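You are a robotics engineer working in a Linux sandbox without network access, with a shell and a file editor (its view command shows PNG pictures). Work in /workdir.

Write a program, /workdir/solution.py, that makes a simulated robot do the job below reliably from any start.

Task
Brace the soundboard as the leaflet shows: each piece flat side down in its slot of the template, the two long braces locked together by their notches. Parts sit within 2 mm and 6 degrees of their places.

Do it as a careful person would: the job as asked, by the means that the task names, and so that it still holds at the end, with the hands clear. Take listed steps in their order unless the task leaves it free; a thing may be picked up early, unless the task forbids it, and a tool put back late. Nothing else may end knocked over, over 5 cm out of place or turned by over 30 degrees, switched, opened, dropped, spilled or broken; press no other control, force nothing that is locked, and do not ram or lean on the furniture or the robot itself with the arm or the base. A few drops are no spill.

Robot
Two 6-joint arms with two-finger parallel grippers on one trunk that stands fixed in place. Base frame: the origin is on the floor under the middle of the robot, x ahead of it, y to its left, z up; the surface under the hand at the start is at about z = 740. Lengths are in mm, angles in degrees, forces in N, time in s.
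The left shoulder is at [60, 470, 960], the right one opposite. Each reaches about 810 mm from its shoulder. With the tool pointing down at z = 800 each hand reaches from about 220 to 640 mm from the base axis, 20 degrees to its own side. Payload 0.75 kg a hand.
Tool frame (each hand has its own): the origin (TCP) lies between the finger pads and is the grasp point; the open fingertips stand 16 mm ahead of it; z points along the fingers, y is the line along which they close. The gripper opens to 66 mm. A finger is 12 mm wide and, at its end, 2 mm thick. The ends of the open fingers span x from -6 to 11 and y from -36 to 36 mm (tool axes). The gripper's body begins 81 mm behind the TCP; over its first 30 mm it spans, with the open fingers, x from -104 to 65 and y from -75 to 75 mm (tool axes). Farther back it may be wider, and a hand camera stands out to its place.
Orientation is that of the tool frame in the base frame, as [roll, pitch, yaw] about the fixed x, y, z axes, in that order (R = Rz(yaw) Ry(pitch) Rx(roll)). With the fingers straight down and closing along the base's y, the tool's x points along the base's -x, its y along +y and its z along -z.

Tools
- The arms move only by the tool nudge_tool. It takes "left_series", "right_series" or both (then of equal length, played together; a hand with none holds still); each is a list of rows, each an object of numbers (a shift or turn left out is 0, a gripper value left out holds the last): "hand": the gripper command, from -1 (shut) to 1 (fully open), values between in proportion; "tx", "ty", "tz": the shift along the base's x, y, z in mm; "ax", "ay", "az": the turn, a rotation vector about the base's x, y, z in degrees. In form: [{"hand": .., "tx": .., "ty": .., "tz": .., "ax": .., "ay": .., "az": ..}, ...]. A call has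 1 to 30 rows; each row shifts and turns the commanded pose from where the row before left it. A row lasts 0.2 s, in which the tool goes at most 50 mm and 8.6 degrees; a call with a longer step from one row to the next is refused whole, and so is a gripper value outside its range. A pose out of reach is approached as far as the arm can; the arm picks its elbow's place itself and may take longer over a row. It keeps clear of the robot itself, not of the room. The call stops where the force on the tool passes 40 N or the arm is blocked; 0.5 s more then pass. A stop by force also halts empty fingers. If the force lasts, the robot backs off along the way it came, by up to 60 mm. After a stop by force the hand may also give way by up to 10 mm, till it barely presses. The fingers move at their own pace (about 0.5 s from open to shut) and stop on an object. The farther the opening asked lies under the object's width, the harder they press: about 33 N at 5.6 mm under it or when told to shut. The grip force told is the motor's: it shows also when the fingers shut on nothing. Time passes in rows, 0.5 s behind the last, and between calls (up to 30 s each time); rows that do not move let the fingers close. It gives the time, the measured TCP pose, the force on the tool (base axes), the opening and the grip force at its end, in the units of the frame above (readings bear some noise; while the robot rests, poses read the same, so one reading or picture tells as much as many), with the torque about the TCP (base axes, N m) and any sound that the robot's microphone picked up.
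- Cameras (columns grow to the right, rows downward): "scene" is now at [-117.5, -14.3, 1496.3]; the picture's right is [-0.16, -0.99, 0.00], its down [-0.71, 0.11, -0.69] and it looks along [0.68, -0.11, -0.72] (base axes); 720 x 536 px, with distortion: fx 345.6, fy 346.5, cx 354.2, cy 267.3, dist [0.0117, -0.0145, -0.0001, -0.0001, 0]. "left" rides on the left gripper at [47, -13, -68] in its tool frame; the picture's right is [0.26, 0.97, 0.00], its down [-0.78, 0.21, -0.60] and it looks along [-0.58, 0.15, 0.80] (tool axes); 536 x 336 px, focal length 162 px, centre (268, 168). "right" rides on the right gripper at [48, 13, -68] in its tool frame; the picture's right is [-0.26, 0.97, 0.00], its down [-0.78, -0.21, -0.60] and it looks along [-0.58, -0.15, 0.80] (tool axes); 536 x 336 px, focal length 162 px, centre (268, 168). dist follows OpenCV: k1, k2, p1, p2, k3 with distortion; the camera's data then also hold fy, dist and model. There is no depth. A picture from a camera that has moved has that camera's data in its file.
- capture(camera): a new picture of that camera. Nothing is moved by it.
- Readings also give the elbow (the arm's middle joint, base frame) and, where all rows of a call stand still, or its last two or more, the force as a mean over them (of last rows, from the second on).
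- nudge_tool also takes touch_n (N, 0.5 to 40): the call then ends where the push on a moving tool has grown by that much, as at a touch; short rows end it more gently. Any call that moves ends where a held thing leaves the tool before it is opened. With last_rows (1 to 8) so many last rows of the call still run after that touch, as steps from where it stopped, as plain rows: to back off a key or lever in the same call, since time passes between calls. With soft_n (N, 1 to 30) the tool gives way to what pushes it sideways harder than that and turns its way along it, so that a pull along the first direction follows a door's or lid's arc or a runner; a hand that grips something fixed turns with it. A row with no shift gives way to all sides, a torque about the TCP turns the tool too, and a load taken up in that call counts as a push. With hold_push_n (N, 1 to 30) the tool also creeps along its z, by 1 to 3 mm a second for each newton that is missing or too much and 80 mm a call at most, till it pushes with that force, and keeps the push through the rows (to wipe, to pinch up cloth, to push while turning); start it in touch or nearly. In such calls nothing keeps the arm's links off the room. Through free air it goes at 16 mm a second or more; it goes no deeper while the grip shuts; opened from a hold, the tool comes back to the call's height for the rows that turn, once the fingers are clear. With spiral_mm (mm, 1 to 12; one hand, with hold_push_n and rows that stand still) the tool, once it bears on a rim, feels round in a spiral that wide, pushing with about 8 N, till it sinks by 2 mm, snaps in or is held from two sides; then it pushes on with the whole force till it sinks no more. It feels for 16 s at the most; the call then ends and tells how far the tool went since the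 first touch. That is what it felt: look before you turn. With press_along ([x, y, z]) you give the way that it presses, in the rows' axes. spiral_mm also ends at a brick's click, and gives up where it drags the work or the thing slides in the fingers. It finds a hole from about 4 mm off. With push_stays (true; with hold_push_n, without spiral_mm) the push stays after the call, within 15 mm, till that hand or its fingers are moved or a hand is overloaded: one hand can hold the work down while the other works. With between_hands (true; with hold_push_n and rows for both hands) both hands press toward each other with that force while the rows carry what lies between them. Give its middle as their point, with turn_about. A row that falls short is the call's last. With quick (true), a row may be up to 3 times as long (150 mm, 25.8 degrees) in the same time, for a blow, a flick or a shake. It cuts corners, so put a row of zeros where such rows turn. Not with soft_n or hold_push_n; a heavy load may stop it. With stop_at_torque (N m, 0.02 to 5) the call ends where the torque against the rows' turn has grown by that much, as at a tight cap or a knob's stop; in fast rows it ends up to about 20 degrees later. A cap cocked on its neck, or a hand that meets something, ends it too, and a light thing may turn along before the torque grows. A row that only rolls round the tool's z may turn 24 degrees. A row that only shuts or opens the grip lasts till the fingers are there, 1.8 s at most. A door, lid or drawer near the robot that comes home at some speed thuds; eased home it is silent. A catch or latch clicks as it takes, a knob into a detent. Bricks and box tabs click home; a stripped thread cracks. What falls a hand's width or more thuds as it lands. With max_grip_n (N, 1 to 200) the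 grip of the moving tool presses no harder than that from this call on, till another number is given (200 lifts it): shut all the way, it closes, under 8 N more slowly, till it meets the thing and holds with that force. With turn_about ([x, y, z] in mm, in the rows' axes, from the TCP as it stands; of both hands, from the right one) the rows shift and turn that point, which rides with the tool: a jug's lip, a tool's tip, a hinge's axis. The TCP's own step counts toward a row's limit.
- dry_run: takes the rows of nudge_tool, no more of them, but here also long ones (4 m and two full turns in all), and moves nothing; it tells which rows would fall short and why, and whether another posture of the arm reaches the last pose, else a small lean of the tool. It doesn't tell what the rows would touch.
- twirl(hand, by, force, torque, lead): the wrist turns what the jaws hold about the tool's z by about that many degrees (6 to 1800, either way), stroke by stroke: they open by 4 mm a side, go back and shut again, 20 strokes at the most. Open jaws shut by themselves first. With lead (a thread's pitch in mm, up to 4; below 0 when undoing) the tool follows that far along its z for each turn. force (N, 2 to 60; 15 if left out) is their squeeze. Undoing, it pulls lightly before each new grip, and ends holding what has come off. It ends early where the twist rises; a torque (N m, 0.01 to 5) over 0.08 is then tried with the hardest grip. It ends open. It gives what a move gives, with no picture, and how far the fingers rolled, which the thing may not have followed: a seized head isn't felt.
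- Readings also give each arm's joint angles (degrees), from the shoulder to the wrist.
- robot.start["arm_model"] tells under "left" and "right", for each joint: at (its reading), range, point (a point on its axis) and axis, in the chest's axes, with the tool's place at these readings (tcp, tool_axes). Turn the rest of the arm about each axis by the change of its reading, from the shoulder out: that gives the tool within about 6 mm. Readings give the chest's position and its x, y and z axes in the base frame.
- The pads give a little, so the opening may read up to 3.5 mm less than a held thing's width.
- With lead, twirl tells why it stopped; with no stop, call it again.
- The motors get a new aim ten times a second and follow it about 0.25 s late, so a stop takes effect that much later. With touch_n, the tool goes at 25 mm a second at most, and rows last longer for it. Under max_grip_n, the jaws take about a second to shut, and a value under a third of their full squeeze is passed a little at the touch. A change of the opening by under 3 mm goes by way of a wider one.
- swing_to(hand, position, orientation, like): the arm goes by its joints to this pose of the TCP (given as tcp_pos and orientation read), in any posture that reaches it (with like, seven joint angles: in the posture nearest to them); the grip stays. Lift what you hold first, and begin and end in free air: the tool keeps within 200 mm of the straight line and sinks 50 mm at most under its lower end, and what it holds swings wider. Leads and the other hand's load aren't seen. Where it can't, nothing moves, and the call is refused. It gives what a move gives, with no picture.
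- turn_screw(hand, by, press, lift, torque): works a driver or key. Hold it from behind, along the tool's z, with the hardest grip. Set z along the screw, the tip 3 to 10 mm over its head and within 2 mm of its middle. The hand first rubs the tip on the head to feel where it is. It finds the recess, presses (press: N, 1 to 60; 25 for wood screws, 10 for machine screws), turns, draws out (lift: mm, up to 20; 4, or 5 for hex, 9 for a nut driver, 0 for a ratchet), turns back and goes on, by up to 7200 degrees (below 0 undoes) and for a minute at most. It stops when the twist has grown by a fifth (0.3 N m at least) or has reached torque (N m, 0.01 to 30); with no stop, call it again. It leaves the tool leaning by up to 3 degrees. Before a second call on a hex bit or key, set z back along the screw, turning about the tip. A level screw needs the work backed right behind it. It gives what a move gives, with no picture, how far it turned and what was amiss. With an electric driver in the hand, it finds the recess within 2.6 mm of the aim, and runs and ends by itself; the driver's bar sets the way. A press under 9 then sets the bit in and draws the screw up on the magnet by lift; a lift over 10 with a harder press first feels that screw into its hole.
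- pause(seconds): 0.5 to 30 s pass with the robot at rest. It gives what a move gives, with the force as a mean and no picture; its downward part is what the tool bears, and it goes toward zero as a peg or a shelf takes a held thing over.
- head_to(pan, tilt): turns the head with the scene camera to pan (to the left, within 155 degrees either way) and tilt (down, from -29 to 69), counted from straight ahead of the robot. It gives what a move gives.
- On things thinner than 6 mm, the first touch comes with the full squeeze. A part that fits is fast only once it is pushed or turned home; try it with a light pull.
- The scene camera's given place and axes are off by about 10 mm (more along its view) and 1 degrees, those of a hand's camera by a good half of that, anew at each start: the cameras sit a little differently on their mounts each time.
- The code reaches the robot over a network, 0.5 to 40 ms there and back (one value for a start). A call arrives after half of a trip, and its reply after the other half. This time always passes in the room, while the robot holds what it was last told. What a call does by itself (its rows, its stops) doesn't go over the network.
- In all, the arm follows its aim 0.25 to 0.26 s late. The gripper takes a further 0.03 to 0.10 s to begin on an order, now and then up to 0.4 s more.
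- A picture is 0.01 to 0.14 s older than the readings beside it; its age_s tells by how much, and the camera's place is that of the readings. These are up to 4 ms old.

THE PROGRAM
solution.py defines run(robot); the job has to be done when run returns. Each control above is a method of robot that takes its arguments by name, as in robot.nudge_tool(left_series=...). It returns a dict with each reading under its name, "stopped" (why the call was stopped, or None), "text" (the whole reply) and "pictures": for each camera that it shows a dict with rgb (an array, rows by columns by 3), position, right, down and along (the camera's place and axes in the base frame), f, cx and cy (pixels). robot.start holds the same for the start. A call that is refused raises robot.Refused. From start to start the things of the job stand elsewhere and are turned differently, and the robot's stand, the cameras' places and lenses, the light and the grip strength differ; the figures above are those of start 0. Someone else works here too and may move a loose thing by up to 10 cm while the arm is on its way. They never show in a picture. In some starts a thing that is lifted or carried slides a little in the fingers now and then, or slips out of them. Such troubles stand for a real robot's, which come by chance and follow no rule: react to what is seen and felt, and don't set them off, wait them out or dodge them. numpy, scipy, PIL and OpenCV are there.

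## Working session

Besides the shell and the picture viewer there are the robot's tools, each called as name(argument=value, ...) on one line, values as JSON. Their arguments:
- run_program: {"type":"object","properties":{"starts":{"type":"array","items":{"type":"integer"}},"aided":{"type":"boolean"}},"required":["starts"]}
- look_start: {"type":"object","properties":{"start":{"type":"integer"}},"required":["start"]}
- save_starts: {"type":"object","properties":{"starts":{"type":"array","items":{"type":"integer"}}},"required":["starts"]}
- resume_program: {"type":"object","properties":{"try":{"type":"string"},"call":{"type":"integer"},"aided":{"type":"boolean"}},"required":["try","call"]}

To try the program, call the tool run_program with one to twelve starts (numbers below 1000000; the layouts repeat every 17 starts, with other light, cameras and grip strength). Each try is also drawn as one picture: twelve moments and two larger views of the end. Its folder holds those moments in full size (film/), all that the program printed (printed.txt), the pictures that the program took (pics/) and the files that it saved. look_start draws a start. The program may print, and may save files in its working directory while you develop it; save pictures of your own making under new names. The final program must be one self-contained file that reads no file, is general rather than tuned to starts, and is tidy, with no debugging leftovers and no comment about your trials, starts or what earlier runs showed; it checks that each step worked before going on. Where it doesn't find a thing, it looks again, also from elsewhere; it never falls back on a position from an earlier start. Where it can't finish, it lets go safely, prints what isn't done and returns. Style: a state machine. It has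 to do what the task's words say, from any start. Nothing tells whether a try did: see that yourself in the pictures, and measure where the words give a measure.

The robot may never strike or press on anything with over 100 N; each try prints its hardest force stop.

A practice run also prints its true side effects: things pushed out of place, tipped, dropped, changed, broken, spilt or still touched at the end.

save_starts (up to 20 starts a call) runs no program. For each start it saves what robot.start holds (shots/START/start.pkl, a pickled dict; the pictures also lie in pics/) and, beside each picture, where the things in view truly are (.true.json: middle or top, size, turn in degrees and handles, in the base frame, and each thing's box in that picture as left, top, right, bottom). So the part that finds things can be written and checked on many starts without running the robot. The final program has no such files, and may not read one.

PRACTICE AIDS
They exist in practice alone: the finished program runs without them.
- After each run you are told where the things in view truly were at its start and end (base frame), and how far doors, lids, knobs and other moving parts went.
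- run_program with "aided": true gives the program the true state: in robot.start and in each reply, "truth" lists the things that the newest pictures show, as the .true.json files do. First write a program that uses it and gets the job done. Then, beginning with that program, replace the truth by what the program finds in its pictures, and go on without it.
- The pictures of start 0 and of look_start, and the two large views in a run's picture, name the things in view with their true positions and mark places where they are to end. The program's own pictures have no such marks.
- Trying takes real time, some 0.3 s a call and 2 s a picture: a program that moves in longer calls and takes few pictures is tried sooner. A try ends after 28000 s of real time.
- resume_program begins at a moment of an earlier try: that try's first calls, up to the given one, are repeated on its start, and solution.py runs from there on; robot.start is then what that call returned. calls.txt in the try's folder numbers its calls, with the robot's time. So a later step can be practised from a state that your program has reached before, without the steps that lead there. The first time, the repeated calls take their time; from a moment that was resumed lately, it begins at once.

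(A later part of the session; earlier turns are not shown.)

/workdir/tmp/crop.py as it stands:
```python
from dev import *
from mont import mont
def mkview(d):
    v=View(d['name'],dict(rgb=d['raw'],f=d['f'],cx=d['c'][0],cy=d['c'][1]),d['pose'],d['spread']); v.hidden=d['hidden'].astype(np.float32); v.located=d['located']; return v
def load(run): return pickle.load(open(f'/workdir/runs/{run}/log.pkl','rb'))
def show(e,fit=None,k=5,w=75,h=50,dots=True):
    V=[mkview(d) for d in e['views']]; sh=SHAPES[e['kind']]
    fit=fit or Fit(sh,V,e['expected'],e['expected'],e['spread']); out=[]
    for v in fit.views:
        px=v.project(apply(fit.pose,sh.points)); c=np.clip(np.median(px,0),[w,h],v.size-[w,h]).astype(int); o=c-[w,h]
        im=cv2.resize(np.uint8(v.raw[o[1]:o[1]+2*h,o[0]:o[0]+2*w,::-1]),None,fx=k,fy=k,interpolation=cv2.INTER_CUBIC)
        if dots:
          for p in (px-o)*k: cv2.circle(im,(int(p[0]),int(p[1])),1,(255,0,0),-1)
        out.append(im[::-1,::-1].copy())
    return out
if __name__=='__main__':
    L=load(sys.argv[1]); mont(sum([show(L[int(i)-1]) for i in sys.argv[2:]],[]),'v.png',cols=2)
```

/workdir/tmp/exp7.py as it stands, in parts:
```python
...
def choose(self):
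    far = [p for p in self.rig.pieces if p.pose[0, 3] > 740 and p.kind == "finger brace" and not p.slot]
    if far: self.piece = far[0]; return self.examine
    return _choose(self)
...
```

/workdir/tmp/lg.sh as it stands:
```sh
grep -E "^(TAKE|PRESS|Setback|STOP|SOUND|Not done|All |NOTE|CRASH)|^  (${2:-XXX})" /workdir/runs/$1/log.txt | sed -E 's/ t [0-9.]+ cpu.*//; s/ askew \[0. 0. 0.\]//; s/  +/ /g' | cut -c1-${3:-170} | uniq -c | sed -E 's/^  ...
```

```bash
cd /workdir; for s in 14 15 31 48 49 65; do echo "== $s"; bash tmp/lg.sh 021_start$s "seen|eased|opened|touch|drawn|CHECK" 150 | sed -E 's/ F \[.*\] open/ o/; s/finger brace/fb/g; s/ blur.*share/ sh/'; done
```

```text
== 14
TAKE fb [ 627.2 -347.6 740.2] yaw 172 tilt 0 right along 0 heading 180 pitch 10 h 6.4 open 20 -> far lower fb lean -29.0 call 42
 seen [ -0.96 -0.75 2.02 -29.95 0.34 -0.01] o 6.1 call 77
NOTE push 0.0 lean -29.0
 eased [ -0.61 -1.45 1.5 -30.16 0.26 -0.02] o 6.0 call 78
 opened [ -0.45 -1.17 1.92 -30.17 0.16 -0.04] o 11.7 call 79
 CHECK fb side 1.8 [-0.57 -0.49 2.12 2.2 ] sh 0.98 2 [ -0.82 -1.3 0.81 -22.58 -0.2 0.44]
 CHECK fb side 2.0 [-0.76 -0.54 2.11 2.33] sh 0.97 3 [ -0.74 -1.49 0.79 -24.25 -0.38 0.37]
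 CHECK fb side 1.9 [-0.71 -0.64 2.17 2.24] sh 0.97 4 [ -0.68 -1.47 0.76 -24.31 0.04 0.23]
Setback: the fb isn't seated
PRESS fb right [-0.3 0. 11. ] [ -0.68 -1.47 0.76 -24.31 0.04 0.23] call 90
 touch [ 2.11 0.03 -0.28 -0.04 0.32 0.16] o 0.3 call 97
 drawn [ 0.72 0.36 0.41 0.2 -0.18 0.08] o 0.3 call 103
 CHECK fb side 0.5 [-0.43 -0.35 -0.28 -0.19] sh 1.00 2 [-0.44 -0.37 -0.31 0.68 0.2 -0.29]
 CHECK fb side 0.4 [-0.24 -0.17 -0.14 -0.07] sh 1.00 3 [-0.43 -0.28 -0.15 0.61 -0.13 -0.12]
NOTE trial done 1
TAKE fb [621.8 -61.4 755. ] yaw 134 tilt 0 right along 0 heading 180 pitch 10 h 6.4 open 20 askew [-31. 0. 5.] -> [373. -30. 740.] lean 0 ca
Setback: the fingers missed the fb
Setback: the fb isn't where it should be
      4 Setback: no hand can bring the fb to its slot
Not done: far lower fb
== 15
TAKE fb [ 624. -422.3 740.1] yaw 108 tilt 0 right along 0 heading 180 pitch 10 h 6.4 open 20 -> far lower fb lean -29.0 call 42
 seen [ -0.74 -1.21 1.73 -29.85 0.76 0.2 ] o 6.1 call 79
NOTE push 0.0 lean -29.0
 eased [ -0.55 -1.72 1.54 -30.16 0.69 0.23] o 6.1 call 80
 opened [ -0.4 -1.75 1.97 -30.26 0.7 0.25] o 11.6 call 81
 CHECK fb side 1.2 [-0.69 -0.61 2.31 2.4 ] sh 0.82 2 [ -0.81 -0.71 0.85 -25.41 -0.18 0.29]
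 CHECK fb side 1.7 [-0.65 -0.61 2.88 2.92] sh 0.95 3 [ -0.78 -1.18 1.13 -30.31 -0.08 0.11]
 CHECK fb side 1.7 [-0.65 -0.63 2.95 2.97] sh 0.96 4 [ -0.83 -1.22 1.16 -30.91 -0.04 0.06]
Setback: the fb isn't seated
TAKE fb [608.1 -51.1 756.2] yaw 136 tilt 31 right along 0 heading 180 pitch 10 h 6.4 open 20 -> far lower fb lean -29.0 call 92
 seen [ -0.9 -1.24 0.6 -28.9 -0.98 0. ] o 5.7 call 123
NOTE push 3.0 lean -29.0
 eased [ -0.64 -1.24 0.47 -29.11 -1.08 0.11] o 5.7 call 124
 opened [ -1.01 -0.89 1.47 -29.11 -1.08 0.11] o 11.6 call 125
 CHECK fb side 1.2 [-0.86 -0.69 1.51 1.68] sh 1.00 2 [ -1.03 -1. 0.41 -19.73 0.22 0.05]
 CHECK fb side 1.4 [-0.63 -0.56 1.85 1.92] sh 1.00 3 [ -0.87 -1.12 0.64 -20.73 0.09 0.06]
 CHECK fb side 1.4 [-0.67 -0.58 1.82 1.91] sh 1.00 4 [ -0.88 -1.13 0.62 -20.85 0.12 -0.01]
Setback: the fb isn't seated
PRESS fb right [-0.38 0. 11. ] [ -0.88 -1.13 0.62 -20.85 0.12 -0.01] call 136
 touch [-1.09 0.27 0.45 -0.03 -0.04 -0.01] o 0.0 call 143
 drawn [-4.09 1.34 3.04 0.15 -1.44 0.03] o 0.0 call 145
 CHECK fb side 0.6 [-0.31 -0.23 -0.08 -0.01] sh 1.00 2 [-0.56 0.08 -0.16 0.58 0.29 -0.14]
 CHECK fb side 0.7 [-0.42 -0.36 -0.08 -0.01] sh 0.99 3 [-0.67 -0.13 -0.22 0.53 0.45 -0.3 ]
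NOTE trial done 1
TAKE fb [606.7 -51.4 755. ] yaw 136 tilt 0 right along 0 heading 180 pitch 10 h 6.4 open 20 askew [-31. 0. 5.] -> [357. -25. 740.] lean 0 ca
Setback: the fingers missed the fb
Setback: the fb isn't where it should be
      4 Setback: no hand can bring the fb to its slot
Not done: far lower fb
== 31
TAKE fb [ 621.4 -347.2 740. ] yaw 172 tilt 0 right along 0 heading 180 pitch 10 h 6.4 open 20 -> far lower fb lean -29.0 call 42
 seen [ -1.23 -0.97 1.38 -28.73 0.97 -0.46] o 5.6 call 72
NOTE push 1.5 lean -29.0
 eased [ -1.04 -1.17 1.27 -28.72 1.12 -0.21] o 5.6 call 73
 opened [ -1.02 -2.22 3.05 -28.93 0.97 -0.42] o 11.4 call 74
 CHECK fb side 1.0 [-0.55 -0.5 -0.4 -0.36] sh 1.00 2 [-1.03 0.27 -0.45 0.4 0.19 -0.01]
NOTE trial done 1
TAKE fb [611.6 -61.1 755. ] yaw 135 tilt 0 right along 0 heading 180 pitch 10 h 6.4 open 20 askew [-31. 0. 5.] -> [362. -34. 740.] lean 0 ca
Setback: the fingers missed the fb
Setback: the fb isn't where it should be
PRESS fb right [ 0.45 0. 11. ] [ 0.4 1.02 1.09 22.6 -0.05 0.42] call 108
 touch [-0.86 0.7 0.2 -0.22 -0.24 -0.24] o 0.0 call 115
 drawn [ 1.15 -0.47 -0.24 0.15 0.36 -0.45] o 0.0 call 120
 CHECK fb side 0.1 [-0.49 -0.45 -0.39 -0.35] sh 1.00 2 [ 0.11 0.11 -0.42 0.33 0.13 -0.06]
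 CHECK fb side 0.1 [-0.57 -0.53 -0.41 -0.37] sh 1.00 3 [ 0.06 -0.02 -0.47 0.34 -0.2 0.18]
NOTE trial done 2
TAKE fb [611.6 -61.1 755. ] yaw 135 tilt 0 right along 0 heading 180 pitch 10 h 6.4 open 20 askew [-31. 0. 5.] -> [362. -34. 740.] lean 0 ca
STOP 137 nudge_tool stopped in row 4 (right hand): the held thing left the tool; the commanded pose is now the [([0.3, -27.7, 0.0, 119.1, 1.6, 89.8, 4
Setback: the right arm stopped in row 4 (right hand): the held thing left the tool; the commanded pose is now the measured one
      5 Setback: no hand can bring the fb to its slot
Not done: far lower fb
== 48
TAKE fb [ 636.6 -336.1 740. ] yaw 172 tilt 0 right along 0 heading 180 pitch 10 h 6.4 open 20 -> far lower fb lean -29.0 call 42
 seen [ -0.97 -1.24 1.16 -29.14 0.22 -0.37] o 6.2 call 72
NOTE push 3.0 lean -29.0
 eased [ -0.69 -1.52 1.17 -28.85 0.17 -0.3 ] o 6.2 call 73
 opened [ -1.04 -2.43 2.02 -29.12 0.34 -0.52] o 11.6 call 74
 CHECK fb side 1.3 [-0.69 -0.39 1.61 1.9 ] sh 0.98 2 [ -0.86 -0.96 0.61 -19.16 -0.44 0.32]
 CHECK fb side 1.6 [-0.69 -0.5 1.83 2.01] sh 1.00 3 [ -0.81 -1.23 0.66 -21.03 -0.31 0.3 ]
 CHECK fb side 1.6 [-0.63 -0.62 1.91 1.93] sh 1.00 4 [ -0.85 -1.24 0.65 -21.35 -0.07 0.28]
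Setback: the fb isn't seated
PRESS fb right [ 0.06 0. 11. ] [ -0.85 -1.24 0.65 -21.35 -0.07 0.28] call 85
 touch [ 1.01 -0.22 0.34 -0.04 0.14 0.66] o 0.0 call 93
 drawn [-2.48 -0.2 1.82 -0. -0.57 0.4 ] o 0.0 call 95
 CHECK fb side 0.6 [-0.42 -0.34 -0.19 -0.11] sh 1.00 2 [-0.63 -0.35 -0.26 0.61 0.3 -0.28]
 CHECK fb side 0.7 [-0.33 -0.28 -0.21 -0.16] sh 1.00 3 [-0.72 -0.36 -0.24 0.97 0.06 -0.24]
NOTE trial done 1
TAKE fb [629.9 -50.1 755. ] yaw 135 tilt 0 right along 0 heading 180 pitch 10 h 6.4 open 20 askew [-31. 0. 5.] -> [381. -20. 740.] lean 0 ca
Setback: the fingers missed the fb
Setback: the fb isn't where it should be
      4 Setback: no hand can bring the fb to its slot
Not done: far lower fb
== 49
TAKE fb [ 633.1 -435.6 740.2] yaw 107 tilt 0 right along 0 heading 180 pitch 10 h 6.4 open 20 -> far lower fb lean -26.0 call 42
 seen [ -2.39 1.23 5.19 -25.08 -1.58 0.1 ] o 5.7 call 69
Setback: the fb didn't go in
 seen [ 0.56 -1.09 1.72 -26.77 1.45 0.54] o 5.7 call 91
NOTE push 3.0 lean -26.0
 eased [ 0.65 -1.47 1.65 -26.87 1.43 0.65] o 5.7 call 92
 opened [ 0.7 -2.13 2.68 -26.96 1.54 0.68] o 11.1 call 93
 CHECK fb side 0.5 [-0.74 -0.68 0.02 0.08] sh 1.00 2 [ 0.45 -0.28 -0.33 0.5 0.99 0.42]
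NOTE trial done 1
TAKE fb [620.2 -64.9 755. ] yaw 135 tilt 0 right along 0 heading 180 pitch 10 h 6.4 open 20 askew [-31. 0. 5.] -> [371. -36. 740.] lean 0 ca
Setback: the fingers missed the fb
Setback: the fb isn't where it should be
      4 Setback: no hand can bring the fb to its slot
Not done: far lower fb
== 65
TAKE fb [ 632.3 -336.3 740. ] yaw 172 tilt 0 right along 0 heading 180 pitch 10 h 6.4 open 20 -> far lower fb lean -29.0 call 42
Setback: the fb isn't where it should be
TAKE fb [ 590.4 -351.7 740. ] yaw -1 tilt 0 right along 0 heading 0 pitch 0 h 5.5 open 20 -> far lower fb lean -29.0 call 51
 seen [ 1.3 -1.72 1.37 -28.97 -0.53 0.4 ] o 5.9 call 81
NOTE push 1.5 lean -29.0
 eased [ 1.22 -1.79 1.47 -28.97 -0.44 0.43] o 5.9 call 82
 opened [ 1.33 -3.16 3.01 -29.37 -0.52 0.4 ] o 11.2 call 83
 CHECK fb side 0.8 [-0.22 -0.15 -0.07 0. ] sh 0.99 2 [ 0.82 -0.45 -0.11 0.6 0.2 0.32]
NOTE trial done 1
TAKE fb [623. -49.9 755. ] yaw 135 tilt 0 right along 0 heading 180 pitch 10 h 6.4 open 20 askew [-31. 0. 5.] -> [374. -22. 740.] lean 0 cal
STOP 101 nudge_tool stopped in row 1 (right hand): the force on the tool passed its limit at 40 N (the reading [([39.3, 65.5, 0.0, 40.5, -11.9, 45.7, 
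Setback: the fingers missed the fb
Setback: the fb isn't where it should be
      4 Setback: no hand can bring the fb to its slot
Not done: far lower fb
```

```bash
cd /workdir; for s in 14 48; do echo "== $s"; sed -n '/trial done 1/,$p' runs/021_start$s/log.txt | sed -E 's/ F \[.*\] open/ o/; s/finger brace/fb/g; s/ sd \[[^]]*\]//; s/  +/ /g' | cut -c1-170 | head -42; done
```

```text
== 14
NOTE trial done 1
TAKE fb [621.8 -61.4 755. ] yaw 134 tilt 0 right along 0 heading 180 pitch 10 h 6.4 open 20 askew [-31. 0. 5.] -> [373. -30. 740.] lean 0 call 110 t 259.3 cpu 35 wall 338
 fit013 fb [-0.53 -0.3 0.15 0.51 0.06 -0.4 ] hits [58] [58] share 1.00 strain 1 [1]
 grasp [-1.01 2.45 -2.17 -0.32 0.02 0.04] o 19.6 call 116
Setback: the fingers missed the fb
 fit014 fb [-0.82 -0.06 0.04 0.19 -0.02 -3.91] hits [27] [58] share 0.47 strain 1 [1]
Setback: the fb isn't where it should be
 fit015 fb [ 0.12 -0.42 0.94 -7.16 1.78 -0.24] hits [16, 24, 34] [58, 58, 58] share 0.43 strain 2 [1, 1, 1]
 fit016 fb [ 0.24 -0.12 1.2 -5.96 1.68 -0.43] hits [16, 23, 33] [58, 58, 58] share 0.41 strain 2 [1, 1, 1]
 fit017 fb [ 0.01 -1.12 0.03 -8.2 0.08 0.56] hits [16, 23, 36] [58, 58, 58] share 0.43 strain 2 [1, 1, 1]
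 fit018 fb [-0.24 -0.61 -0.16 -4.14 0.61 0.35] hits [14, 23, 35] [58, 58, 58] share 0.41 strain 1 [1, 1, 1]
 fit019 fb FALLEN [0.08 0.64 0.4 8.58 1.65 0.78] hits [58, 58, 56] [58, 58, 58] share 0.99 strain 3 [1, 1, 1]
 fit020 fb FALLEN [ 0.5 -1.46 0.63 -7.76 -0.95 -1.57] hits [58, 58, 56] [58, 58, 58] share 0.99 strain 3 [1, 1, 1]
 fit021 fb FALLEN [-0.17 2.2 -0.05 17.2 1.89 1.45] hits [58, 58, 56] [58, 58, 58] share 0.99 strain 7 [1, 1, 1]
 fit022 fb FALLEN [ 0.78 -1.6 -1.16 1.77 0.04 -1.17] hits [16, 22, 22] [58, 58, 58] share 0.34 strain 1 [1, 1, 1]
Setback: no hand can bring the fb to its slot
 fit023 fb [-0.24 -0.56 0.94 -8.99 0.85 -0.55] hits [16, 22, 34] [58, 58, 58] share 0.41 strain 4 [1, 1, 1]
 fit024 fb [-0.16 -0.24 1.17 -7.46 0.89 -0.83] hits [16, 23, 34] [58, 58, 58] share 0.42 strain 4 [1, 1, 1]
 fit025 fb [-0.21 -0.99 0.01 -8.19 -0.6 0.48] hits [17, 25, 35] [58, 58, 58] share 0.44 strain 3 [1, 1, 1]
 fit026 fb [ -0.36 -1.48 0.17 -11.2 1.03 0.28] hits [18, 25, 35] [58, 58, 58] share 0.45 strain 4 [1, 1, 1]
 fit027 fb FALLEN [-0.01 0.52 0.45 8.68 1.79 1.37] hits [58, 58, 58] [58, 58, 58] share 1.00 strain 4 [1, 1, 1]
 fit028 fb FALLEN [ 0.5 -1.55 0.68 -7.78 -0.75 -1.49] hits [58, 58, 58] [58, 58, 58] share 1.00 strain 4 [1, 1, 1]
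 fit029 fb FALLEN [-0.16 2.29 -0.04 17.72 2.03 1.37] hits [58, 58, 58] [58, 58, 58] share 1.00 strain 8 [1, 1, 1]
 fit030 fb FALLEN [-0.05 2.35 0.11 18.79 1.6 1.36] hits [58, 58, 58] [58, 58, 58] share 1.00 strain 9 [1, 1, 1]
Setback: no hand can bring the fb to its slot
 fit031 fb [-0.24 -0.13 1.27 -5.11 1.53 -0.39] hits [14, 20, 35] [58, 58, 58] share 0.40 strain 2 [1, 1, 1]
 fit032 fb [-0.2 0.06 1.13 -3.85 1.6 -0.6 ] hits [16, 21, 35] [58, 58, 58] share 0.41 strain 1 [1, 1, 1]
 fit033 fb [ 0.09 -0.72 0.55 -6.28 1.1 0.33] hits [15, 26, 36] [58, 58, 58] share 0.44 strain 3 [1, 1, 1]
 fit034 fb [ 0.05 -1.44 0.33 -11.84 2.25 -0.66] hits [16, 27, 37] [58, 58, 58] share 0.46 strain 5 [1, 1, 1]
 fit035 fb FALLEN [0.25 0.58 0.34 8.37 1.08 0.7 ] hits [58, 58, 58] [58, 58, 58] share 1.00 strain 4 [1, 1, 1]
 fit036 fb FALLEN [ 0.56 -1.45 0.53 -7.87 -1.38 -1.61] hits [58, 58, 58] [58, 58, 58] share 1.00 strain 4 [1, 1, 1]
 fit037 fb FALLEN [-0.24 2.25 -0.28 16.5 1.16 1.06] hits [58, 58, 58] [58, 58, 58] share 1.00 strain 8 [1, 1, 1]
 fit038 fb FALLEN [-0.2 2.44 -0.17 17.96 0.79 1.27] hits [58, 58, 58] [58, 58, 58] share 1.00 strain 9 [1, 1, 1]
Setback: no hand can bring the fb to its slot
 fit039 fb [ 0.26 -0.45 1.2 -8.44 1.13 -0.04] hits [15, 24, 37] [58, 58, 58] share 0.44 strain 3 [1, 1, 1]
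 fit040 fb [ 0.31 -0.29 1.21 -7.38 1.41 -0.37] hits [15, 24, 35] [58, 58, 58] share 0.43 strain 3 [1, 1, 1]
 fit041 fb [ 0.16 -0.72 0.01 -5.62 0.16 0.65] hits [16, 24, 37] [58, 58, 58] share 0.44 strain 1 [1, 1, 1]
 fit042 fb [ -0.18 -1.69 -0.01 -12.94 0.84 0. ] hits [16, 24, 38] [58, 58, 58] share 0.45 strain 4 [1, 1, 1]
 fit043 fb FALLEN [0.06 0.52 0.45 8.32 1.68 0.71] hits [58, 58, 58] [58, 58, 58] share 1.00 strain 4 [1, 1, 1]
 fit044 fb FALLEN [ 0.49 -1.48 0.53 -8.09 -0.78 -1.59] hits [58, 58, 58] [58, 58, 58] share 1.00 strain 4 [1, 1, 1]
 fit045 fb FALLEN [-0.24 2.25 -0.05 17.69 1.88 1.16] hits [58, 58, 58] [58, 58, 58] share 1.00 strain 8 [1, 1, 1]
 fit046 fb FALLEN [ 0.72 -0.15 0.14 3.22 -1.12 -0.91] hits [14, 21, 20] [58, 58, 58] share 0.32 strain 0 [1, 1, 1]
== 48
NOTE trial done 1
TAKE fb [629.9 -50.1 755. ] yaw 135 tilt 0 right along 0 heading 180 pitch 10 h 6.4 open 20 askew [-31. 0. 5.] -> [381. -20. 740.] lean 0 call 102 t 244.9 cpu 33 wall 323
 fit013 fb [-0.69 -0.41 -0.04 0.08 0.01 0.14] hits [58] [58] share 1.00 strain 0 [1]
 grasp [-0.4 3.12 -1.24 -0.45 -0.14 0.35] o 19.6 call 109
Setback: the fingers missed the fb
 fit014 fb [-0.36 -0.83 -0.25 0.25 -0.06 -1.03] hits [22] [58] share 0.38 strain 0 [1]
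Setback: the fb isn't where it should be
 fit015 fb [ -0.4 -0.7 2.06 -12.52 -0.9 0.22] hits [17, 36, 35] [58, 58, 58] share 0.51 strain 3 [1, 1, 1]
 fit016 fb [ -0.46 -0.46 1.9 -10.51 -1.65 0.17] hits [17, 35, 34] [58, 58, 58] share 0.49 strain 3 [1, 1, 1]
 fit017 fb [ -0.09 -2.22 0.18 -18.78 -0.33 0.23] hits [18, 35, 38] [58, 58, 58] share 0.52 strain 5 [1, 1, 1]
 fit018 fb [ -0.1 -2.69 0.2 -22.04 0.17 0.33] hits [18, 35, 37] [58, 58, 58] share 0.52 strain 8 [1, 1, 1]
 fit019 fb FALLEN [-0.4 0.44 0.28 6.8 0.58 0.86] hits [58, 58, 58] [58, 58, 58] share 1.00 strain 1 [1, 1, 1]
 fit020 fb FALLEN [ 0.61 -1.67 0.83 -8.85 -2.23 -2.02] hits [58, 58, 58] [58, 58, 58] share 1.00 strain 2 [1, 1, 1]
 fit021 fb FALLEN [-0.3 3.03 -0.53 19.63 1.01 1.07] hits [58, 58, 58] [58, 58, 58] share 1.00 strain 7 [1, 1, 1]
 fit022 fb FALLEN [-0.39 3.29 -0.59 20.77 0.98 1. ] hits [58, 58, 58] [58, 58, 58] share 1.00 strain 8 [1, 1, 1]
Setback: no hand can bring the fb to its slot
 fit023 fb [ -0.29 -1.73 0.78 -17.95 1.27 -0.75] hits [32, 35, 35] [58, 58, 58] share 0.59 strain 7 [1, 1, 1]
 fit024 fb [ 0.19 -1.53 -0.13 -15.31 0.55 -0.83] hits [30, 35, 35] [58, 58, 58] share 0.57 strain 4 [1, 1, 1]
 fit025 fb [ 0.09 -2.91 -0.42 -21.26 0.12 -0.76] hits [32, 35, 36] [58, 58, 58] share 0.59 strain 9 [1, 1, 1]
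 fit026 fb [-7.46 2.65 2.03 6.2 15.01 -1.89] hits [31, 34, 35] [58, 58, 58] share 0.57 strain 15 [1, 1, 1]
 fit027 fb FALLEN [-0.48 0.28 0.16 5.63 1.09 1.31] hits [58, 58, 58] [58, 58, 58] share 1.00 strain 1 [1, 1, 1]
 fit028 fb FALLEN [ 0.26 -1.69 0.78 -10.06 1.4 0.52] hits [58, 58, 58] [58, 58, 58] share 1.00 strain 3 [1, 1, 1]
 fit029 fb FALLEN [-0.51 2.92 -0.76 17.51 1.58 1.41] hits [58, 58, 58] [58, 58, 58] share 1.00 strain 7 [1, 1, 1]
 fit030 fb FALLEN [-0.61 3.03 -0.69 18.7 1.37 1.23] hits [58, 58, 58] [58, 58, 58] share 1.00 strain 7 [1, 1, 1]
Setback: no hand can bring the fb to its slot
 fit031 fb [ -0.83 -0.52 1.6 -11.05 -0.39 -0.8 ] hits [21, 38, 36] [58, 58, 58] share 0.55 strain 3 [1, 1, 1]
 fit032 fb [-0.72 -0.29 1.54 -9.61 -0.78 -0.48] hits [22, 39, 36] [58, 58, 58] share 0.56 strain 3 [1, 1, 1]
 fit033 fb [ -0.34 -0.86 0.56 -10.65 -2.71 0.81] hits [22, 38, 36] [58, 58, 58] share 0.55 strain 3 [1, 1, 1]
 fit034 fb [ -0.02 -1.86 -0.33 -13.75 -0.03 -0.21] hits [20, 39, 37] [58, 58, 58] share 0.55 strain 4 [1, 1, 1]
 fit035 fb FALLEN [-0.24 0.15 0.41 5.71 0.26 0.64] hits [58, 58, 58] [58, 58, 58] share 1.00 strain 1 [1, 1, 1]
 fit036 fb FALLEN [ 0.52 -1.76 1.12 -10.74 0.1 0.4 ] hits [58, 58, 58] [58, 58, 58] share 1.00 strain 2 [1, 1, 1]
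 fit037 fb FALLEN [-0.24 2.68 -0.53 17.29 0.6 0.61] hits [58, 58, 58] [58, 58, 58] share 1.00 strain 6 [1, 1, 1]
 fit038 fb FALLEN [-0.31 2.83 -0.35 18.84 0.51 0.68] hits [58, 58, 58] [58, 58, 58] share 1.00 strain 7 [1, 1, 1]
Setback: no hand can bring the fb to its slot
 fit039 fb [ -0.83 -1.44 1.3 -15.89 1.31 -1.21] hits [26, 38, 36] [58, 58, 58] share 0.57 strain 5 [1, 1, 1]
 fit040 fb [ -0.75 -1.19 1.25 -14.3 0.45 -1.25] hits [28, 38, 36] [58, 58, 58] share 0.59 strain 5 [1, 1, 1]
 fit041 fb [ -0.1 -2.15 0.46 -18.14 2.16 -1.02] hits [25, 37, 36] [58, 58, 58] share 0.56 strain 6 [1, 1, 1]
 fit042 fb [-7.96 2.64 3.7 7.54 14.74 -2.37] hits [32, 35, 34] [58, 58, 58] share 0.58 strain 17 [1, 1, 1]
 fit043 fb FALLEN [-0.45 0.51 0.25 7.22 0.52 1.05] hits [58, 58, 58] [58, 58, 58] share 1.00 strain 1 [1, 1, 1]
 fit044 fb FALLEN [ 0.37 -1.42 0.62 -8.66 0.04 0.76] hits [58, 58, 58] [58, 58, 58] share 1.00 strain 2 [1, 1, 1]
 fit045 fb FALLEN [-0.38 3.17 -0.71 19.34 0.73 0.86] hits [58, 58, 58] [58, 58, 58] share 1.00 strain 7 [1, 1, 1]
 fit046 fb FALLEN [-0.41 3.3 -0.6 20.74 0.61 0.74] hits [58, 58, 58] [58, 58, 58] share 1.00 strain 8 [1, 1, 1]
```

```bash
cd /workdir; for s in 32 66 2 119 121 123; do echo "== $s"; bash tmp/lg.sh 021_start$s "opened|CHECK" 150 | sed -E 's/ F \[.*\] open/ o/; s/finger brace/fb/g; s/ blur.*share/ sh/' | awk '/^ CHECK/{last=$0; next} {if(last){print last; last=""} print}' | grep -v "^ opened" | cut -c1-135; done
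```

```text
== 32
TAKE fb [ 610.5 -418.4 740.1] yaw 107 tilt 0 right along 0 heading 180 pitch 10 h 6.4 open 20 -> far lower fb lean -29.0 call 42
NOTE push 0.0 lean -29.0
 CHECK fb side 1.7 [-0.68 -0.59 2.08 2.16] sh 1.00 4 [ -0.85 -1.32 0.74 -23.18 0.08 0.15]
Setback: the fb isn't seated
PRESS fb right [-0.38 0. 11. ] [ -0.85 -1.32 0.74 -23.18 0.08 0.15] call 87
 CHECK fb side 0.6 [-0.23 -0.13 -0.08 0.02] sh 1.00 3 [-0.61 0.03 -0.11 0.8 0.19 -0.3 ]
NOTE trial done 1
TAKE fb [595.3 -47.1 755. ] yaw 135 tilt 0 right along 0 heading 180 pitch 10 h 6.4 open 20 askew [-31. 0. 5.] -> [346. -19. 740.] lean
STOP 116 nudge_tool stopped in row 1 (right hand): the force on the tool passed its limit at 40 N (the reading [([38.5, 65.1, 0.0, 42.0
TAKE fb [ 596.8 -495.1 740. ] yaw 14 tilt 0 right along 0 heading 0 pitch 10 h 6.4 open 20 -> far lower fb lean 29.0 call 131
NOTE push 0.0 lean 29.0
 CHECK fb side 1.4 [-0.61 -0.61 1.81 1.82] sh 1.00 4 [ 0.82 1.05 0.6 20.27 0.04 0.27]
Setback: the fb isn't seated
PRESS fb right [ 0.02 0. 11. ] [ 0.82 1.05 0.6 20.27 0.04 0.27] call 172
 CHECK fb side 0.6 [-0.27 -0.15 -0.09 0.02] sh 1.00 3 [ 0.63 0.2 -0.12 -1.44 0.15 0.11]
NOTE trial done 2
TAKE fb [595.3 -47.1 755. ] yaw -45 tilt 0 right along 0 heading 180 pitch 0 h 5.5 open 20 askew [31. -0. -0.] -> [347. -99. 740.] lean
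TAKE fb [ 666.3 -324.2 740.1] yaw -2 tilt 0 right along 0 heading 0 pitch 20 h 7.2 open 20 -> far lower fb lean 29.0 call 209
NOTE push 1.5 lean 29.0
 CHECK fb side 1.7 [-0.75 -0.55 2.79 2.99] sh 0.98 4 [ 0.8 1.15 1.12 30.37 -0.32 -0.16]
Setback: the fb isn't seated
TAKE fb [596.7 -46.8 756.1] yaw -45 tilt 30 right along 0 heading 0 pitch 10 h 6.4 open 20 -> far lower fb lean 29.0 call 250
NOTE push 1.5 lean 29.0
 CHECK fb side 1.7 [-0.7 -0.56 2.79 2.93] sh 0.98 4 [ 0.85 1.2 1.11 29.92 -0.23 -0.12]
Setback: the fb isn't seated
TAKE fb [596.8 -46.8 756.1] yaw -45 tilt 30 right along 0 heading 0 pitch 10 h 6.4 open 20 -> far lower fb lean 29.0 call 292
NOTE push 3.0 lean 29.0
 CHECK fb side 1.6 [-0.7 -0.59 1.92 2.03] sh 0.99 4 [ 0.86 1.28 0.67 21.93 -0.13 0.07]
Setback: the fb isn't seated
PRESS fb right [ 0.48 0. 11. ] [ 0.86 1.28 0.67 21.93 -0.13 0.07] call 333
 CHECK fb side 0.4 [-0.31 -0.23 -0.08 -0. ] sh 1.00 3 [ 0.38 -0.1 -0.16 -0.64 0.3 0.26]
NOTE trial done 3
TAKE fb [595.3 -47.1 755. ] yaw -45 tilt 0 right along 0 heading 180 pitch 0 h 5.5 open 20 askew [31. -0. -0.] -> [ 347. -179. 740.] le
Setback: the fingers missed the fb
Setback: the fb isn't where it should be
TAKE fb [ 673.9 -371.8 740.2] yaw 74 tilt 0 right along 0 heading 0 pitch 20 h 7.2 open 25 askew [14. 1. 11.] -> far lower fb lean
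      3 Setback: the fb didn't go in
Setback: the fb isn't where it should be
TAKE fb [ 346.5 -179. 739.7] yaw -90 tilt 0 right along 0 heading 180 pitch 10 h 6.4 open 20 -> far lower fb lean -29.0 call 478
      2 Setback: the fb didn't go in
Not done: far lower fb
== 66
TAKE fb [ 632.6 -418.1 740.2] yaw 108 tilt 0 right along 0 heading 180 pitch 10 h 6.4 open 20 -> far lower fb lean -26.0 call 42
Setback: the fb didn't go in
NOTE push 1.5 lean -26.0
 CHECK fb side 0.5 [-0.73 -0.57 -0.39 -0.23] sh 1.00 2 [ 0.46 -0.16 -0.48 1.31 0.45 0.01]
NOTE trial done 1
TAKE fb [614.2 -47.5 755. ] yaw 136 tilt 0 right along 0 heading 180 pitch 10 h 6.4 open 20 askew [-31. 0. 5.] -> [365. -22. 740.] lean
TAKE fb [ 687.5 -324.1 740.1] yaw -1 tilt 0 right along 0 heading 0 pitch 20 h 7.2 open 20 -> far lower fb lean 29.0 call 123
NOTE push 3.0 lean 29.0
 CHECK fb side 1.8 [-0.67 -0.6 2.06 2.13] sh 0.96 4 [ 0.78 1.38 0.73 22.94 0.15 0.3 ]
Setback: the fb isn't seated
PRESS fb right [-0.29 0. 11. ] [ 0.78 1.38 0.73 22.94 0.15 0.3 ] call 166
 CHECK fb side 0.8 [-0.61 -0.58 -0.39 -0.37] sh 0.98 3 [ 0.76 0.41 -0.49 -0.18 -0.28 -0.29]
NOTE trial done 2
TAKE fb [614.2 -47.5 755. ] yaw -44 tilt 0 right along 0 heading 180 pitch 0 h 5.5 open 20 askew [31. -0. -0.] -> [ 366. -102. 740.] le
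STOP 193 nudge_tool stopped in row 3 (right hand): the held thing left the tool; the commanded pose is now the [([3.2, -27.8, 0.0, 119.
Setback: the right arm stopped in row 3 (right hand): the held thing left the tool; the commanded pose is now the measured one
      5 Setback: no hand can bring the fb to its slot
Not done: far lower fb
== 2
Setback: no hand can bring the fb to its slot
TAKE fb [ 616. -465.7 740.2] yaw 146 tilt 0 right along 0 heading 180 pitch 10 h 6.4 open 20 -> far lower fb lean -13.5 call 48
NOTE push 1.5 lean -13.535856369134246
 CHECK fb side 0.7 [-0.52 -0.48 -0.17 -0.13] sh 1.00 2 [-0.74 -0.36 -0.32 -0.35 0.46 -0.11]
NOTE trial done 1
TAKE fb [ 543.7 -100.5 755. ] yaw 135 tilt 0 right along 0 heading 180 pitch 10 h 6.4 open 20 askew [-10. 0. 2.] -> [395. -72. 758.] le
Setback: no hand can bring the fb to its slot
TAKE fb [ 494.6 -365.4 740. ] yaw 170 tilt 0 right along 0 heading 180 pitch 0 h 5.5 open 20 -> far lower fb lean -13.5 call 115
NOTE push 3.0 lean -13.535856369134246
 CHECK fb side 0.7 [-0.42 -0.38 -0.25 -0.22] sh 1.00 2 [ 0.71 0.08 -0.32 -0.26 0.21 -0.06]
NOTE trial done 2
TAKE fb [ 543.7 -100.5 755. ] yaw 135 tilt 0 right along 0 heading 180 pitch 10 h 6.4 open 20 askew [-10. 0. 2.] -> [294. 48. 740.] lea
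Setback: no hand can bring the fb to its slot
TAKE fb [ 504.7 -420. 739.8] yaw 74 tilt 0 right along 0 heading 0 pitch 10 h 6.4 open 20 -> far lower fb lean 13.5 call 191
NOTE push 3.0 lean 13.535856369134246
 CHECK fb side 1.0 [-0.59 -0.54 -0.29 -0.24] sh 1.00 2 [ 1. 0.18 -0.42 -0.42 -0.38 -0.03]
NOTE trial done 3
TAKE fb [ 543.7 -100.5 755. ] yaw -45 tilt 0 right along 0 heading 180 pitch 0 h 5.5 open 20 askew [10. -0. -0.] -> [295. -32. 740.] le
      4 Setback: no hand can bring the fb to its slot
TAKE fb [ 757.8 -403.1 741.6] yaw 113 tilt 1 right along 8 heading 0 pitch 28 h 7.8 open 40 askew [47. 12. 25.] -> far lower fb le
Setback: the fingers missed the fb
Not done: far lower fb
== 119
TAKE fb [ 658.9 -395.3 740.2] yaw 130 tilt 0 right along 0 heading 180 pitch 20 h 7.2 open 20 -> far lower fb lean -13.5 call 42
NOTE push 1.5 lean -13.535856369134246
 CHECK fb side 1.2 [-0.79 -0.72 -0.64 -0.56] sh 1.00 2 [-1.19 0.41 -0.68 0.6 0.2 -0.15]
NOTE trial done 1
TAKE fb [ 550.5 -101. 755. ] yaw 135 tilt 0 right along 0 heading 180 pitch 10 h 6.4 open 20 askew [-10. 0. 2.] -> [402. -72. 758.] lea
TAKE fb [ 579.1 -369.6 739.9] yaw 105 tilt 0 right along 0 heading 0 pitch 10 h 6.4 open 20 -> far lower fb lean 13.5 call 112
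NOTE push 1.5 lean 13.535856369134246
 CHECK fb side 1.0 [-0.71 -0.63 -0.41 -0.33] sh 1.00 2 [ 0.98 -0.5 -0.52 -0.63 -0.4 0.12]
NOTE trial done 2
TAKE fb [ 550.5 -101. 755. ] yaw -45 tilt 0 right along 0 heading 0 pitch 10 h 6.4 open 20 askew [-10. 0. 2.] -> [ 431. -152. 758.] lea
TAKE fb [ 516.7 -484.8 740.4] yaw 10 tilt 0 right along 0 heading 0 pitch 0 h 5.5 open 20 -> far lower fb lean 13.5 call 174
NOTE push 1.5 lean 13.535856369134246
 CHECK fb side 0.7 [-0.39 -0.38 -0.35 -0.34] sh 1.00 2 [-0.65 -0.17 -0.37 -0.03 0.05 0.03]
NOTE trial done 3
TAKE fb [ 550.5 -101. 755. ] yaw -45 tilt 0 right along 0 heading 180 pitch 0 h 5.5 open 20 askew [10. -0. -0.] -> [302. 9. 740.] lean 
TAKE fb [ 621.3 -505.3 739.9] yaw 44 tilt 1 right along 0 heading 0 pitch 10 h 6.4 open 20 -> far lower fb lean 13.5 call 236
NOTE topple 6
 CHECK fb side 1.6 [-0.63 -0.61 2.92 2.95] sh 0.99 4 [ 0.79 1.09 1.16 30.52 -0.03 0.02]
Setback: the fb isn't seated
TAKE fb [ 551.8 -100.8 756.2] yaw -45 tilt 31 right along 0 heading 180 pitch 10 h 6.4 open 20 -> far lower fb lean -13.5 call 283
NOTE push 3.0 lean -13.535856369134246
 CHECK fb side 0.8 [-0.53 -0.35 1.52 1.7 ] sh 0.99 4 [ -0.77 -0.43 0.59 -16.98 0.22 0.13]
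Setback: the fb isn't seated
PRESS fb right [-0.8 0. 11. ] [ -0.77 -0.43 0.59 -16.98 0.22 0.13] call 333
 CHECK fb side 1.6 [-0.58 -0.33 2.28 2.52] sh 0.99 4 [-0.65 1.27 0.97 24.04 0.34 0.03]
Setback: the fb isn't seated
PRESS fb right [-1.09 0. 11. ] [-0.65 1.27 0.97 24.04 0.34 0.03] call 359
 CHECK fb side 2.6 [0.46 0.95 2.38 2.87] sh 0.42 4 [-0.45 1.82 1.66 15.93 0.4 -1.74]
Setback: the fb isn't where it should be
TAKE fb FALLEN [553.8 -98.5 757.3] yaw -45 tilt 34 right along 0 heading 90 pitch -28 h 3.5 open 57 -> [311. 89. 740.] lean 68 call 388
TAKE fb [298.1 90.8 740.1] yaw -90 tilt 0 right along 0 heading 180 pitch 10 h 6.4 open 20 -> far lower fb lean -13.5 call 413
NOTE push 0.0 lean -13.535856369134246
 CHECK fb side 1.0 [-0.63 -0.61 -0.53 -0.51] sh 1.00 2 [-0.95 -0.22 -0.57 0.78 -0.02 0.01]
NOTE trial done 4
All pieces are in their slots.
== 121
Setback: no hand can bring the fb to its slot
TAKE fb [ 628.1 -485. 740.1] yaw 146 tilt 0 right along 0 heading 180 pitch 10 h 6.4 open 20 -> far lower fb lean -13.5 call 48
NOTE push 1.5 lean -13.535856369134246
 CHECK fb side 0.7 [-0.18 -0.1 -0.09 -0.02] sh 1.00 2 [-0.67 0.36 -0.1 -0.71 0.09 -0.04]
NOTE trial done 1
TAKE fb [ 560.8 -119.6 755. ] yaw 135 tilt 0 right along 0 heading 180 pitch 10 h 6.4 open 20 askew [-10. 0. 2.] -> [412. -90. 758.] le
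Setback: the fb isn't where it should be
TAKE fb [ 508.8 -384. 739.9] yaw 170 tilt 0 right along 0 heading 180 pitch 0 h 5.5 open 20 -> far lower fb lean -13.5 call 116
NOTE push 0.0 lean -13.535856369134246
 CHECK fb side 0.7 [-0.62 -0.49 -0.36 -0.23] sh 1.00 2 [ 0.66 -0.29 -0.42 -1.04 0.34 0.04]
NOTE trial done 2
TAKE fb [ 560.8 -119.6 755. ] yaw 135 tilt 0 right along 0 heading 180 pitch 10 h 6.4 open 20 askew [-10. 0. 2.] -> [313. 31. 740.] lea
Setback: the fb isn't where it should be
TAKE fb [ 518.3 -438.2 739.9] yaw 73 tilt 0 right along 0 heading 0 pitch 10 h 6.4 open 20 -> far lower fb lean 13.5 call 183
NOTE push 1.5 lean 13.535856369134246
 CHECK fb side 0.8 [-0.38 -0.38 -0.11 -0.11] sh 1.00 2 [ 0.77 0.34 -0.25 0.03 -0.35 -0.28]
NOTE trial done 3
TAKE fb [ 560.8 -119.6 755. ] yaw -45 tilt 0 right along 0 heading 180 pitch 0 h 5.5 open 20 askew [10. -0. -0.] -> [312. -49. 740.] le
Setback: the fb isn't where it should be
      5 Setback: no hand can bring the fb to its slot
Not done: far lower fb
== 123
TAKE fb [ 573. -415.2 739.8] yaw 140 tilt 0 right along 0 heading 180 pitch 10 h 6.4 open 20 -> far lower fb lean -13.5 call 42
NOTE push 0.0 lean -13.535856369134246
 CHECK fb side 0.9 [-0.48 -0.45 -0.19 -0.16] sh 1.00 2 [-0.86 0.05 -0.32 0.25 0.38 0.03]
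NOTE trial done 1
TAKE fb [ 556.4 -108.7 755. ] yaw 135 tilt 0 right along 0 heading 180 pitch 10 h 6.4 open 20 askew [-10. 0. 2.] -> [407. -80. 758.] le
TAKE fb [ 607.9 -361.2 739.8] yaw 12 tilt 0 right along 0 heading 0 pitch 10 h 6.4 open 20 -> far lower fb lean 13.5 call 107
NOTE push 3.0 lean 13.535856369134246
 CHECK fb side 0.8 [-0.64 -0.62 -0.24 -0.21] sh 1.00 2 [ 0.77 0.48 -0.43 -0.23 -0.53 0.12]
NOTE trial done 2
TAKE fb [ 556.4 -108.7 755. ] yaw -45 tilt 0 right along 0 heading 180 pitch 0 h 5.5 open 20 askew [10. -0. -0.] -> [307. -40. 740.] le
TAKE fb [ 656.2 -507.8 739.7] yaw 92 tilt 0 right along 0 heading 180 pitch 10 h 6.4 open 25 askew [ -3. 0. -15.] -> far lower fb 
NOTE push 1.5 lean -13.535856369134246
 CHECK fb side 0.8 [-0.39 -0.36 -0.27 -0.24] sh 1.00 2 [-0.81 0.33 -0.31 -1.02 -0.04 0.03]
NOTE trial done 3
TAKE fb [ 556.4 -108.7 755. ] yaw 135 tilt 0 right along 0 heading 180 pitch 10 h 6.4 open 20 askew [-10. 0. 2.] -> [307. 40. 740.] lea
Setback: the fb isn't where it should be
TAKE fb [ 593.1 -381.1 739.9] yaw 68 tilt 0 right along 0 heading 0 pitch 10 h 6.4 open 20 -> far lower fb lean 13.5 call 241
NOTE topple 8
 CHECK fb side 3.1 [-1.09 -1. 3.62 3.71] sh 0.87 4 [ 0.71 2.2 1.31 42.27 0.08 -0.11]
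Setback: the fb isn't seated
TAKE fb [ 558.5 -107.6 756.3] yaw -45 tilt 42 right along 0 heading 180 pitch 10 h 6.4 open 20 askew [-10. 0. 2.] -> far lower fb 
NOTE push 1.5 lean -13.535856369134246
 CHECK fb side 0.8 [-0.61 -0.5 -0.35 -0.24] sh 1.00 2 [-0.81 -0.48 -0.42 -0.89 0.34 -0.07]
NOTE trial done 4
All pieces are in their slots.
```

```bash
cd /workdir; cat tmp/off.py; sed -n 1,12p runs/021_start121/log.txt | cut -c1-200; sed -n 1,8p runs/021_start2/log.txt | cut -c1-200; ls runs/021_start2/pics | head -40 | tr '\n' ' '; grep -A8 "^PRESS" runs/021_start119/log.txt | grep -E "PRESS|touch|slid|drawn" | cut -c1-150
```

```text
from crop import *
from PIL import Image
def pic(f):
    d=json.load(open(f.replace('.png','.json'))); d['rgb']=np.array(Image.open(f).convert('RGB')); return d
class R: pass
def rebuild(run,n,scene=1):
    s=int(run.split('start')[1]); r=R(); r.start=pickle.load(open(f'../shots/{s%17}/start.pkl','rb')); rig=Rig(r)
    e=load(run)[n-1]; fs=sorted(glob.glob(f'../runs/{run}/pics/*_scene.png')); p=pic(fs[scene])
    v=View('scene',p,given_pose(p),None); rig.template=T=Template.search(v); v.balance(T.gains(v)); rig.scene=v; rig.first_scene=v; rig.ground=Ground(T,v,v)
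    rig.pieces=[Piece(k,p) for k,p in e['others']]
    piece=Piece(e['kind'],e['expected']); rig.pieces.append(piece)
    return rig,piece,e
  fit001 finger brace [-1.2  -1.14  0.19  0.36  0.06  1.96] sd [1.53 1.86 0.68 0.94 0.29 0.72] hits [58] [58] share 1.00 strain 1 [0]
Setback: no hand can bring the finger brace to its slot
  fit002 finger brace [-3.27 -1.28  0.12 -0.38  0.01  7.71] sd [1.36 1.45 0.63 0.8  0.29 0.35] hits [58] [58] share 1.00 strain 5 [0]
TAKE finger brace [ 628.1 -485.   740.1] yaw 146 tilt 0 right along 0 heading 180 pitch 10 h 6.4 open 20 askew [0. 0. 0.] -> far lower finger brace lean -13.5 call 48 t 157.4 cpu 34 wall 241
  fit003 finger brace [-0.89 -0.07  0.04 -0.81 -0.04  0.27] sd [1.   1.06 0.58 0.66 0.28 0.24] hits [58, 58] [58, 58] share 1.00 strain 2 [0, 0]
  grasp    [-0.57 -0.26 -0.23  0.08 -0.07 -0.05] F [-3.4  0.1 -1.4] open 20.1 call 56
  fit004 finger brace [-0.91  0.09 -0.01 -0.05 -0.    0.06] sd [0.71 0.26 1.13 0.72 2.45 0.45] hits [19] [19] share 1.00 strain 0 [1]
  fit005 finger brace [-1.14  0.15  0.04 -0.02  1.22  0.12] sd [0.28 0.19 0.76 0.72 2.11 0.43] hits [19, 13] [19, 13] share 1.00 strain 2 [1, 1]
  hover    [  2.56  -1.95   7.71 -13.69  -3.96   0.58] F [10.8  7.9 -2.9] open 5.9 call 66
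  landed   [  2.44  -1.18   2.38 -13.6   -3.92   0.16] F [-0.3  0.3  6.1] open 5.9 call 67
  slid 4.5 [  2.31   0.1    2.24 -12.89  -3.87   0.59] F [4.8 3.6 6.4] open 5.9 call 71
  slid 4.5 [ -1.15  -0.3    2.21 -13.18  -3.78   0.83] F [-7.3  0.5  4.2] open 5.9 call 75
  fit001 finger brace [-0.43 -0.47  0.11  0.31  0.03  0.64] sd [1.51 1.89 0.68 0.94 0.29 0.72] hits [57] [58] share 0.98 strain 0 [0]
Setback: no hand can bring the finger brace to its slot
  fit002 finger brace [ 0.94 -0.36  0.16 -0.46  0.03  1.26] sd [1.34 1.47 0.63 0.79 0.29 0.34] hits [58] [58] share 1.00 strain 1 [0]
TAKE finger brace [ 616.  -465.7  740.2] yaw 146 tilt 0 right along 0 heading 180 pitch 10 h 6.4 open 20 askew [0. 0. 0.] -> far lower finger brace lean -13.5 call 48 t 157.8 cpu 33 wall 227
  fit003 finger brace [-0.15  0.23  0.06 -0.35 -0.    0.04] sd [0.99 1.07 0.58 0.66 0.29 0.24] hits [58, 58] [58, 58] share 1.00 strain 1 [0, 0]
  grasp    [-0.1   0.22  0.56  0.09 -0.   -0.07] F [-9.2 -0.5  1.7] open 20.4 call 55
  fit004 finger brace [-0.65 -0.01  0.48  0.03 -0.3  -0.01] sd [0.89 0.23 1.23 0.75 2.69 0.45] hits [16] [17] share 0.94 strain 0 [1]
  fit005 finger brace [ 0.33 -0.01  0.22 -0.01  1.27 -0.04] sd [0.31 0.18 0.8  0.73 2.26 0.44] hits [17, 12] [18, 12] share 0.97 strain 1 [1, 1]
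000_left.json 000_left.png 000_right.json 000_right.png 000_scene.json 000_scene.png 003_scene.json 003_scene.png 006_left.json 006_left.png 008_left.json 008_left.png 011_left.json 011_left.png 015_left.json 015_left.png 018_left.json 018_left.png 020_left.json 020_left.png 024_left.json 024_left.png 030_right.json 030_right.png 032_right.json 032_right.png 035_right.json 035_right.png 039_right.json 039_right.png 042_right.json 042_right.png 044_right.json 044_right.png 048_right.json 048_right.png 052_scene.json 052_scene.png 054_right.json 054_right.png PRESS finger brace right [-0.8  0.  11. ] [ -0.77  -0.43   0.59 -16.98   0.22   0.13] call 333
  touch    [ 1.23 -0.15  1.49 -0.07  0.15  0.08] F [2.7 2.1 7.1] open 0.0 call 343
  slid 4.5 [-3.11  0.72  0.73  0.08 -1.14  0.03] F [-1.6 -1.2  3.7] open 0.0 call 347
  drawn    [-1.85  0.24  0.48  0.07 -0.64  0.1 ] F [-3.2 -4.2 10.7] open 0.0 call 348
PRESS finger brace right [-1.09  0.   11.  ] [-0.65  1.27  0.97 24.04  0.34  0.03] call 359
  touch    [ 0.74 -0.14  0.04  0.01  0.   -0.1 ] F [-8.5 -7.5  6. ] open 0.1 call 365
  slid 1.5 [ 3.42 -0.34 -0.46 -0.12  1.    0.04] F [1.1 2.5 6.3] open 0.1 call 366
  drawn    [ 1.39 -0.03  0.59 -0.2   0.39 -0.04] F [ 7.5  5.3 12.2] open 0.1 call 367
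```

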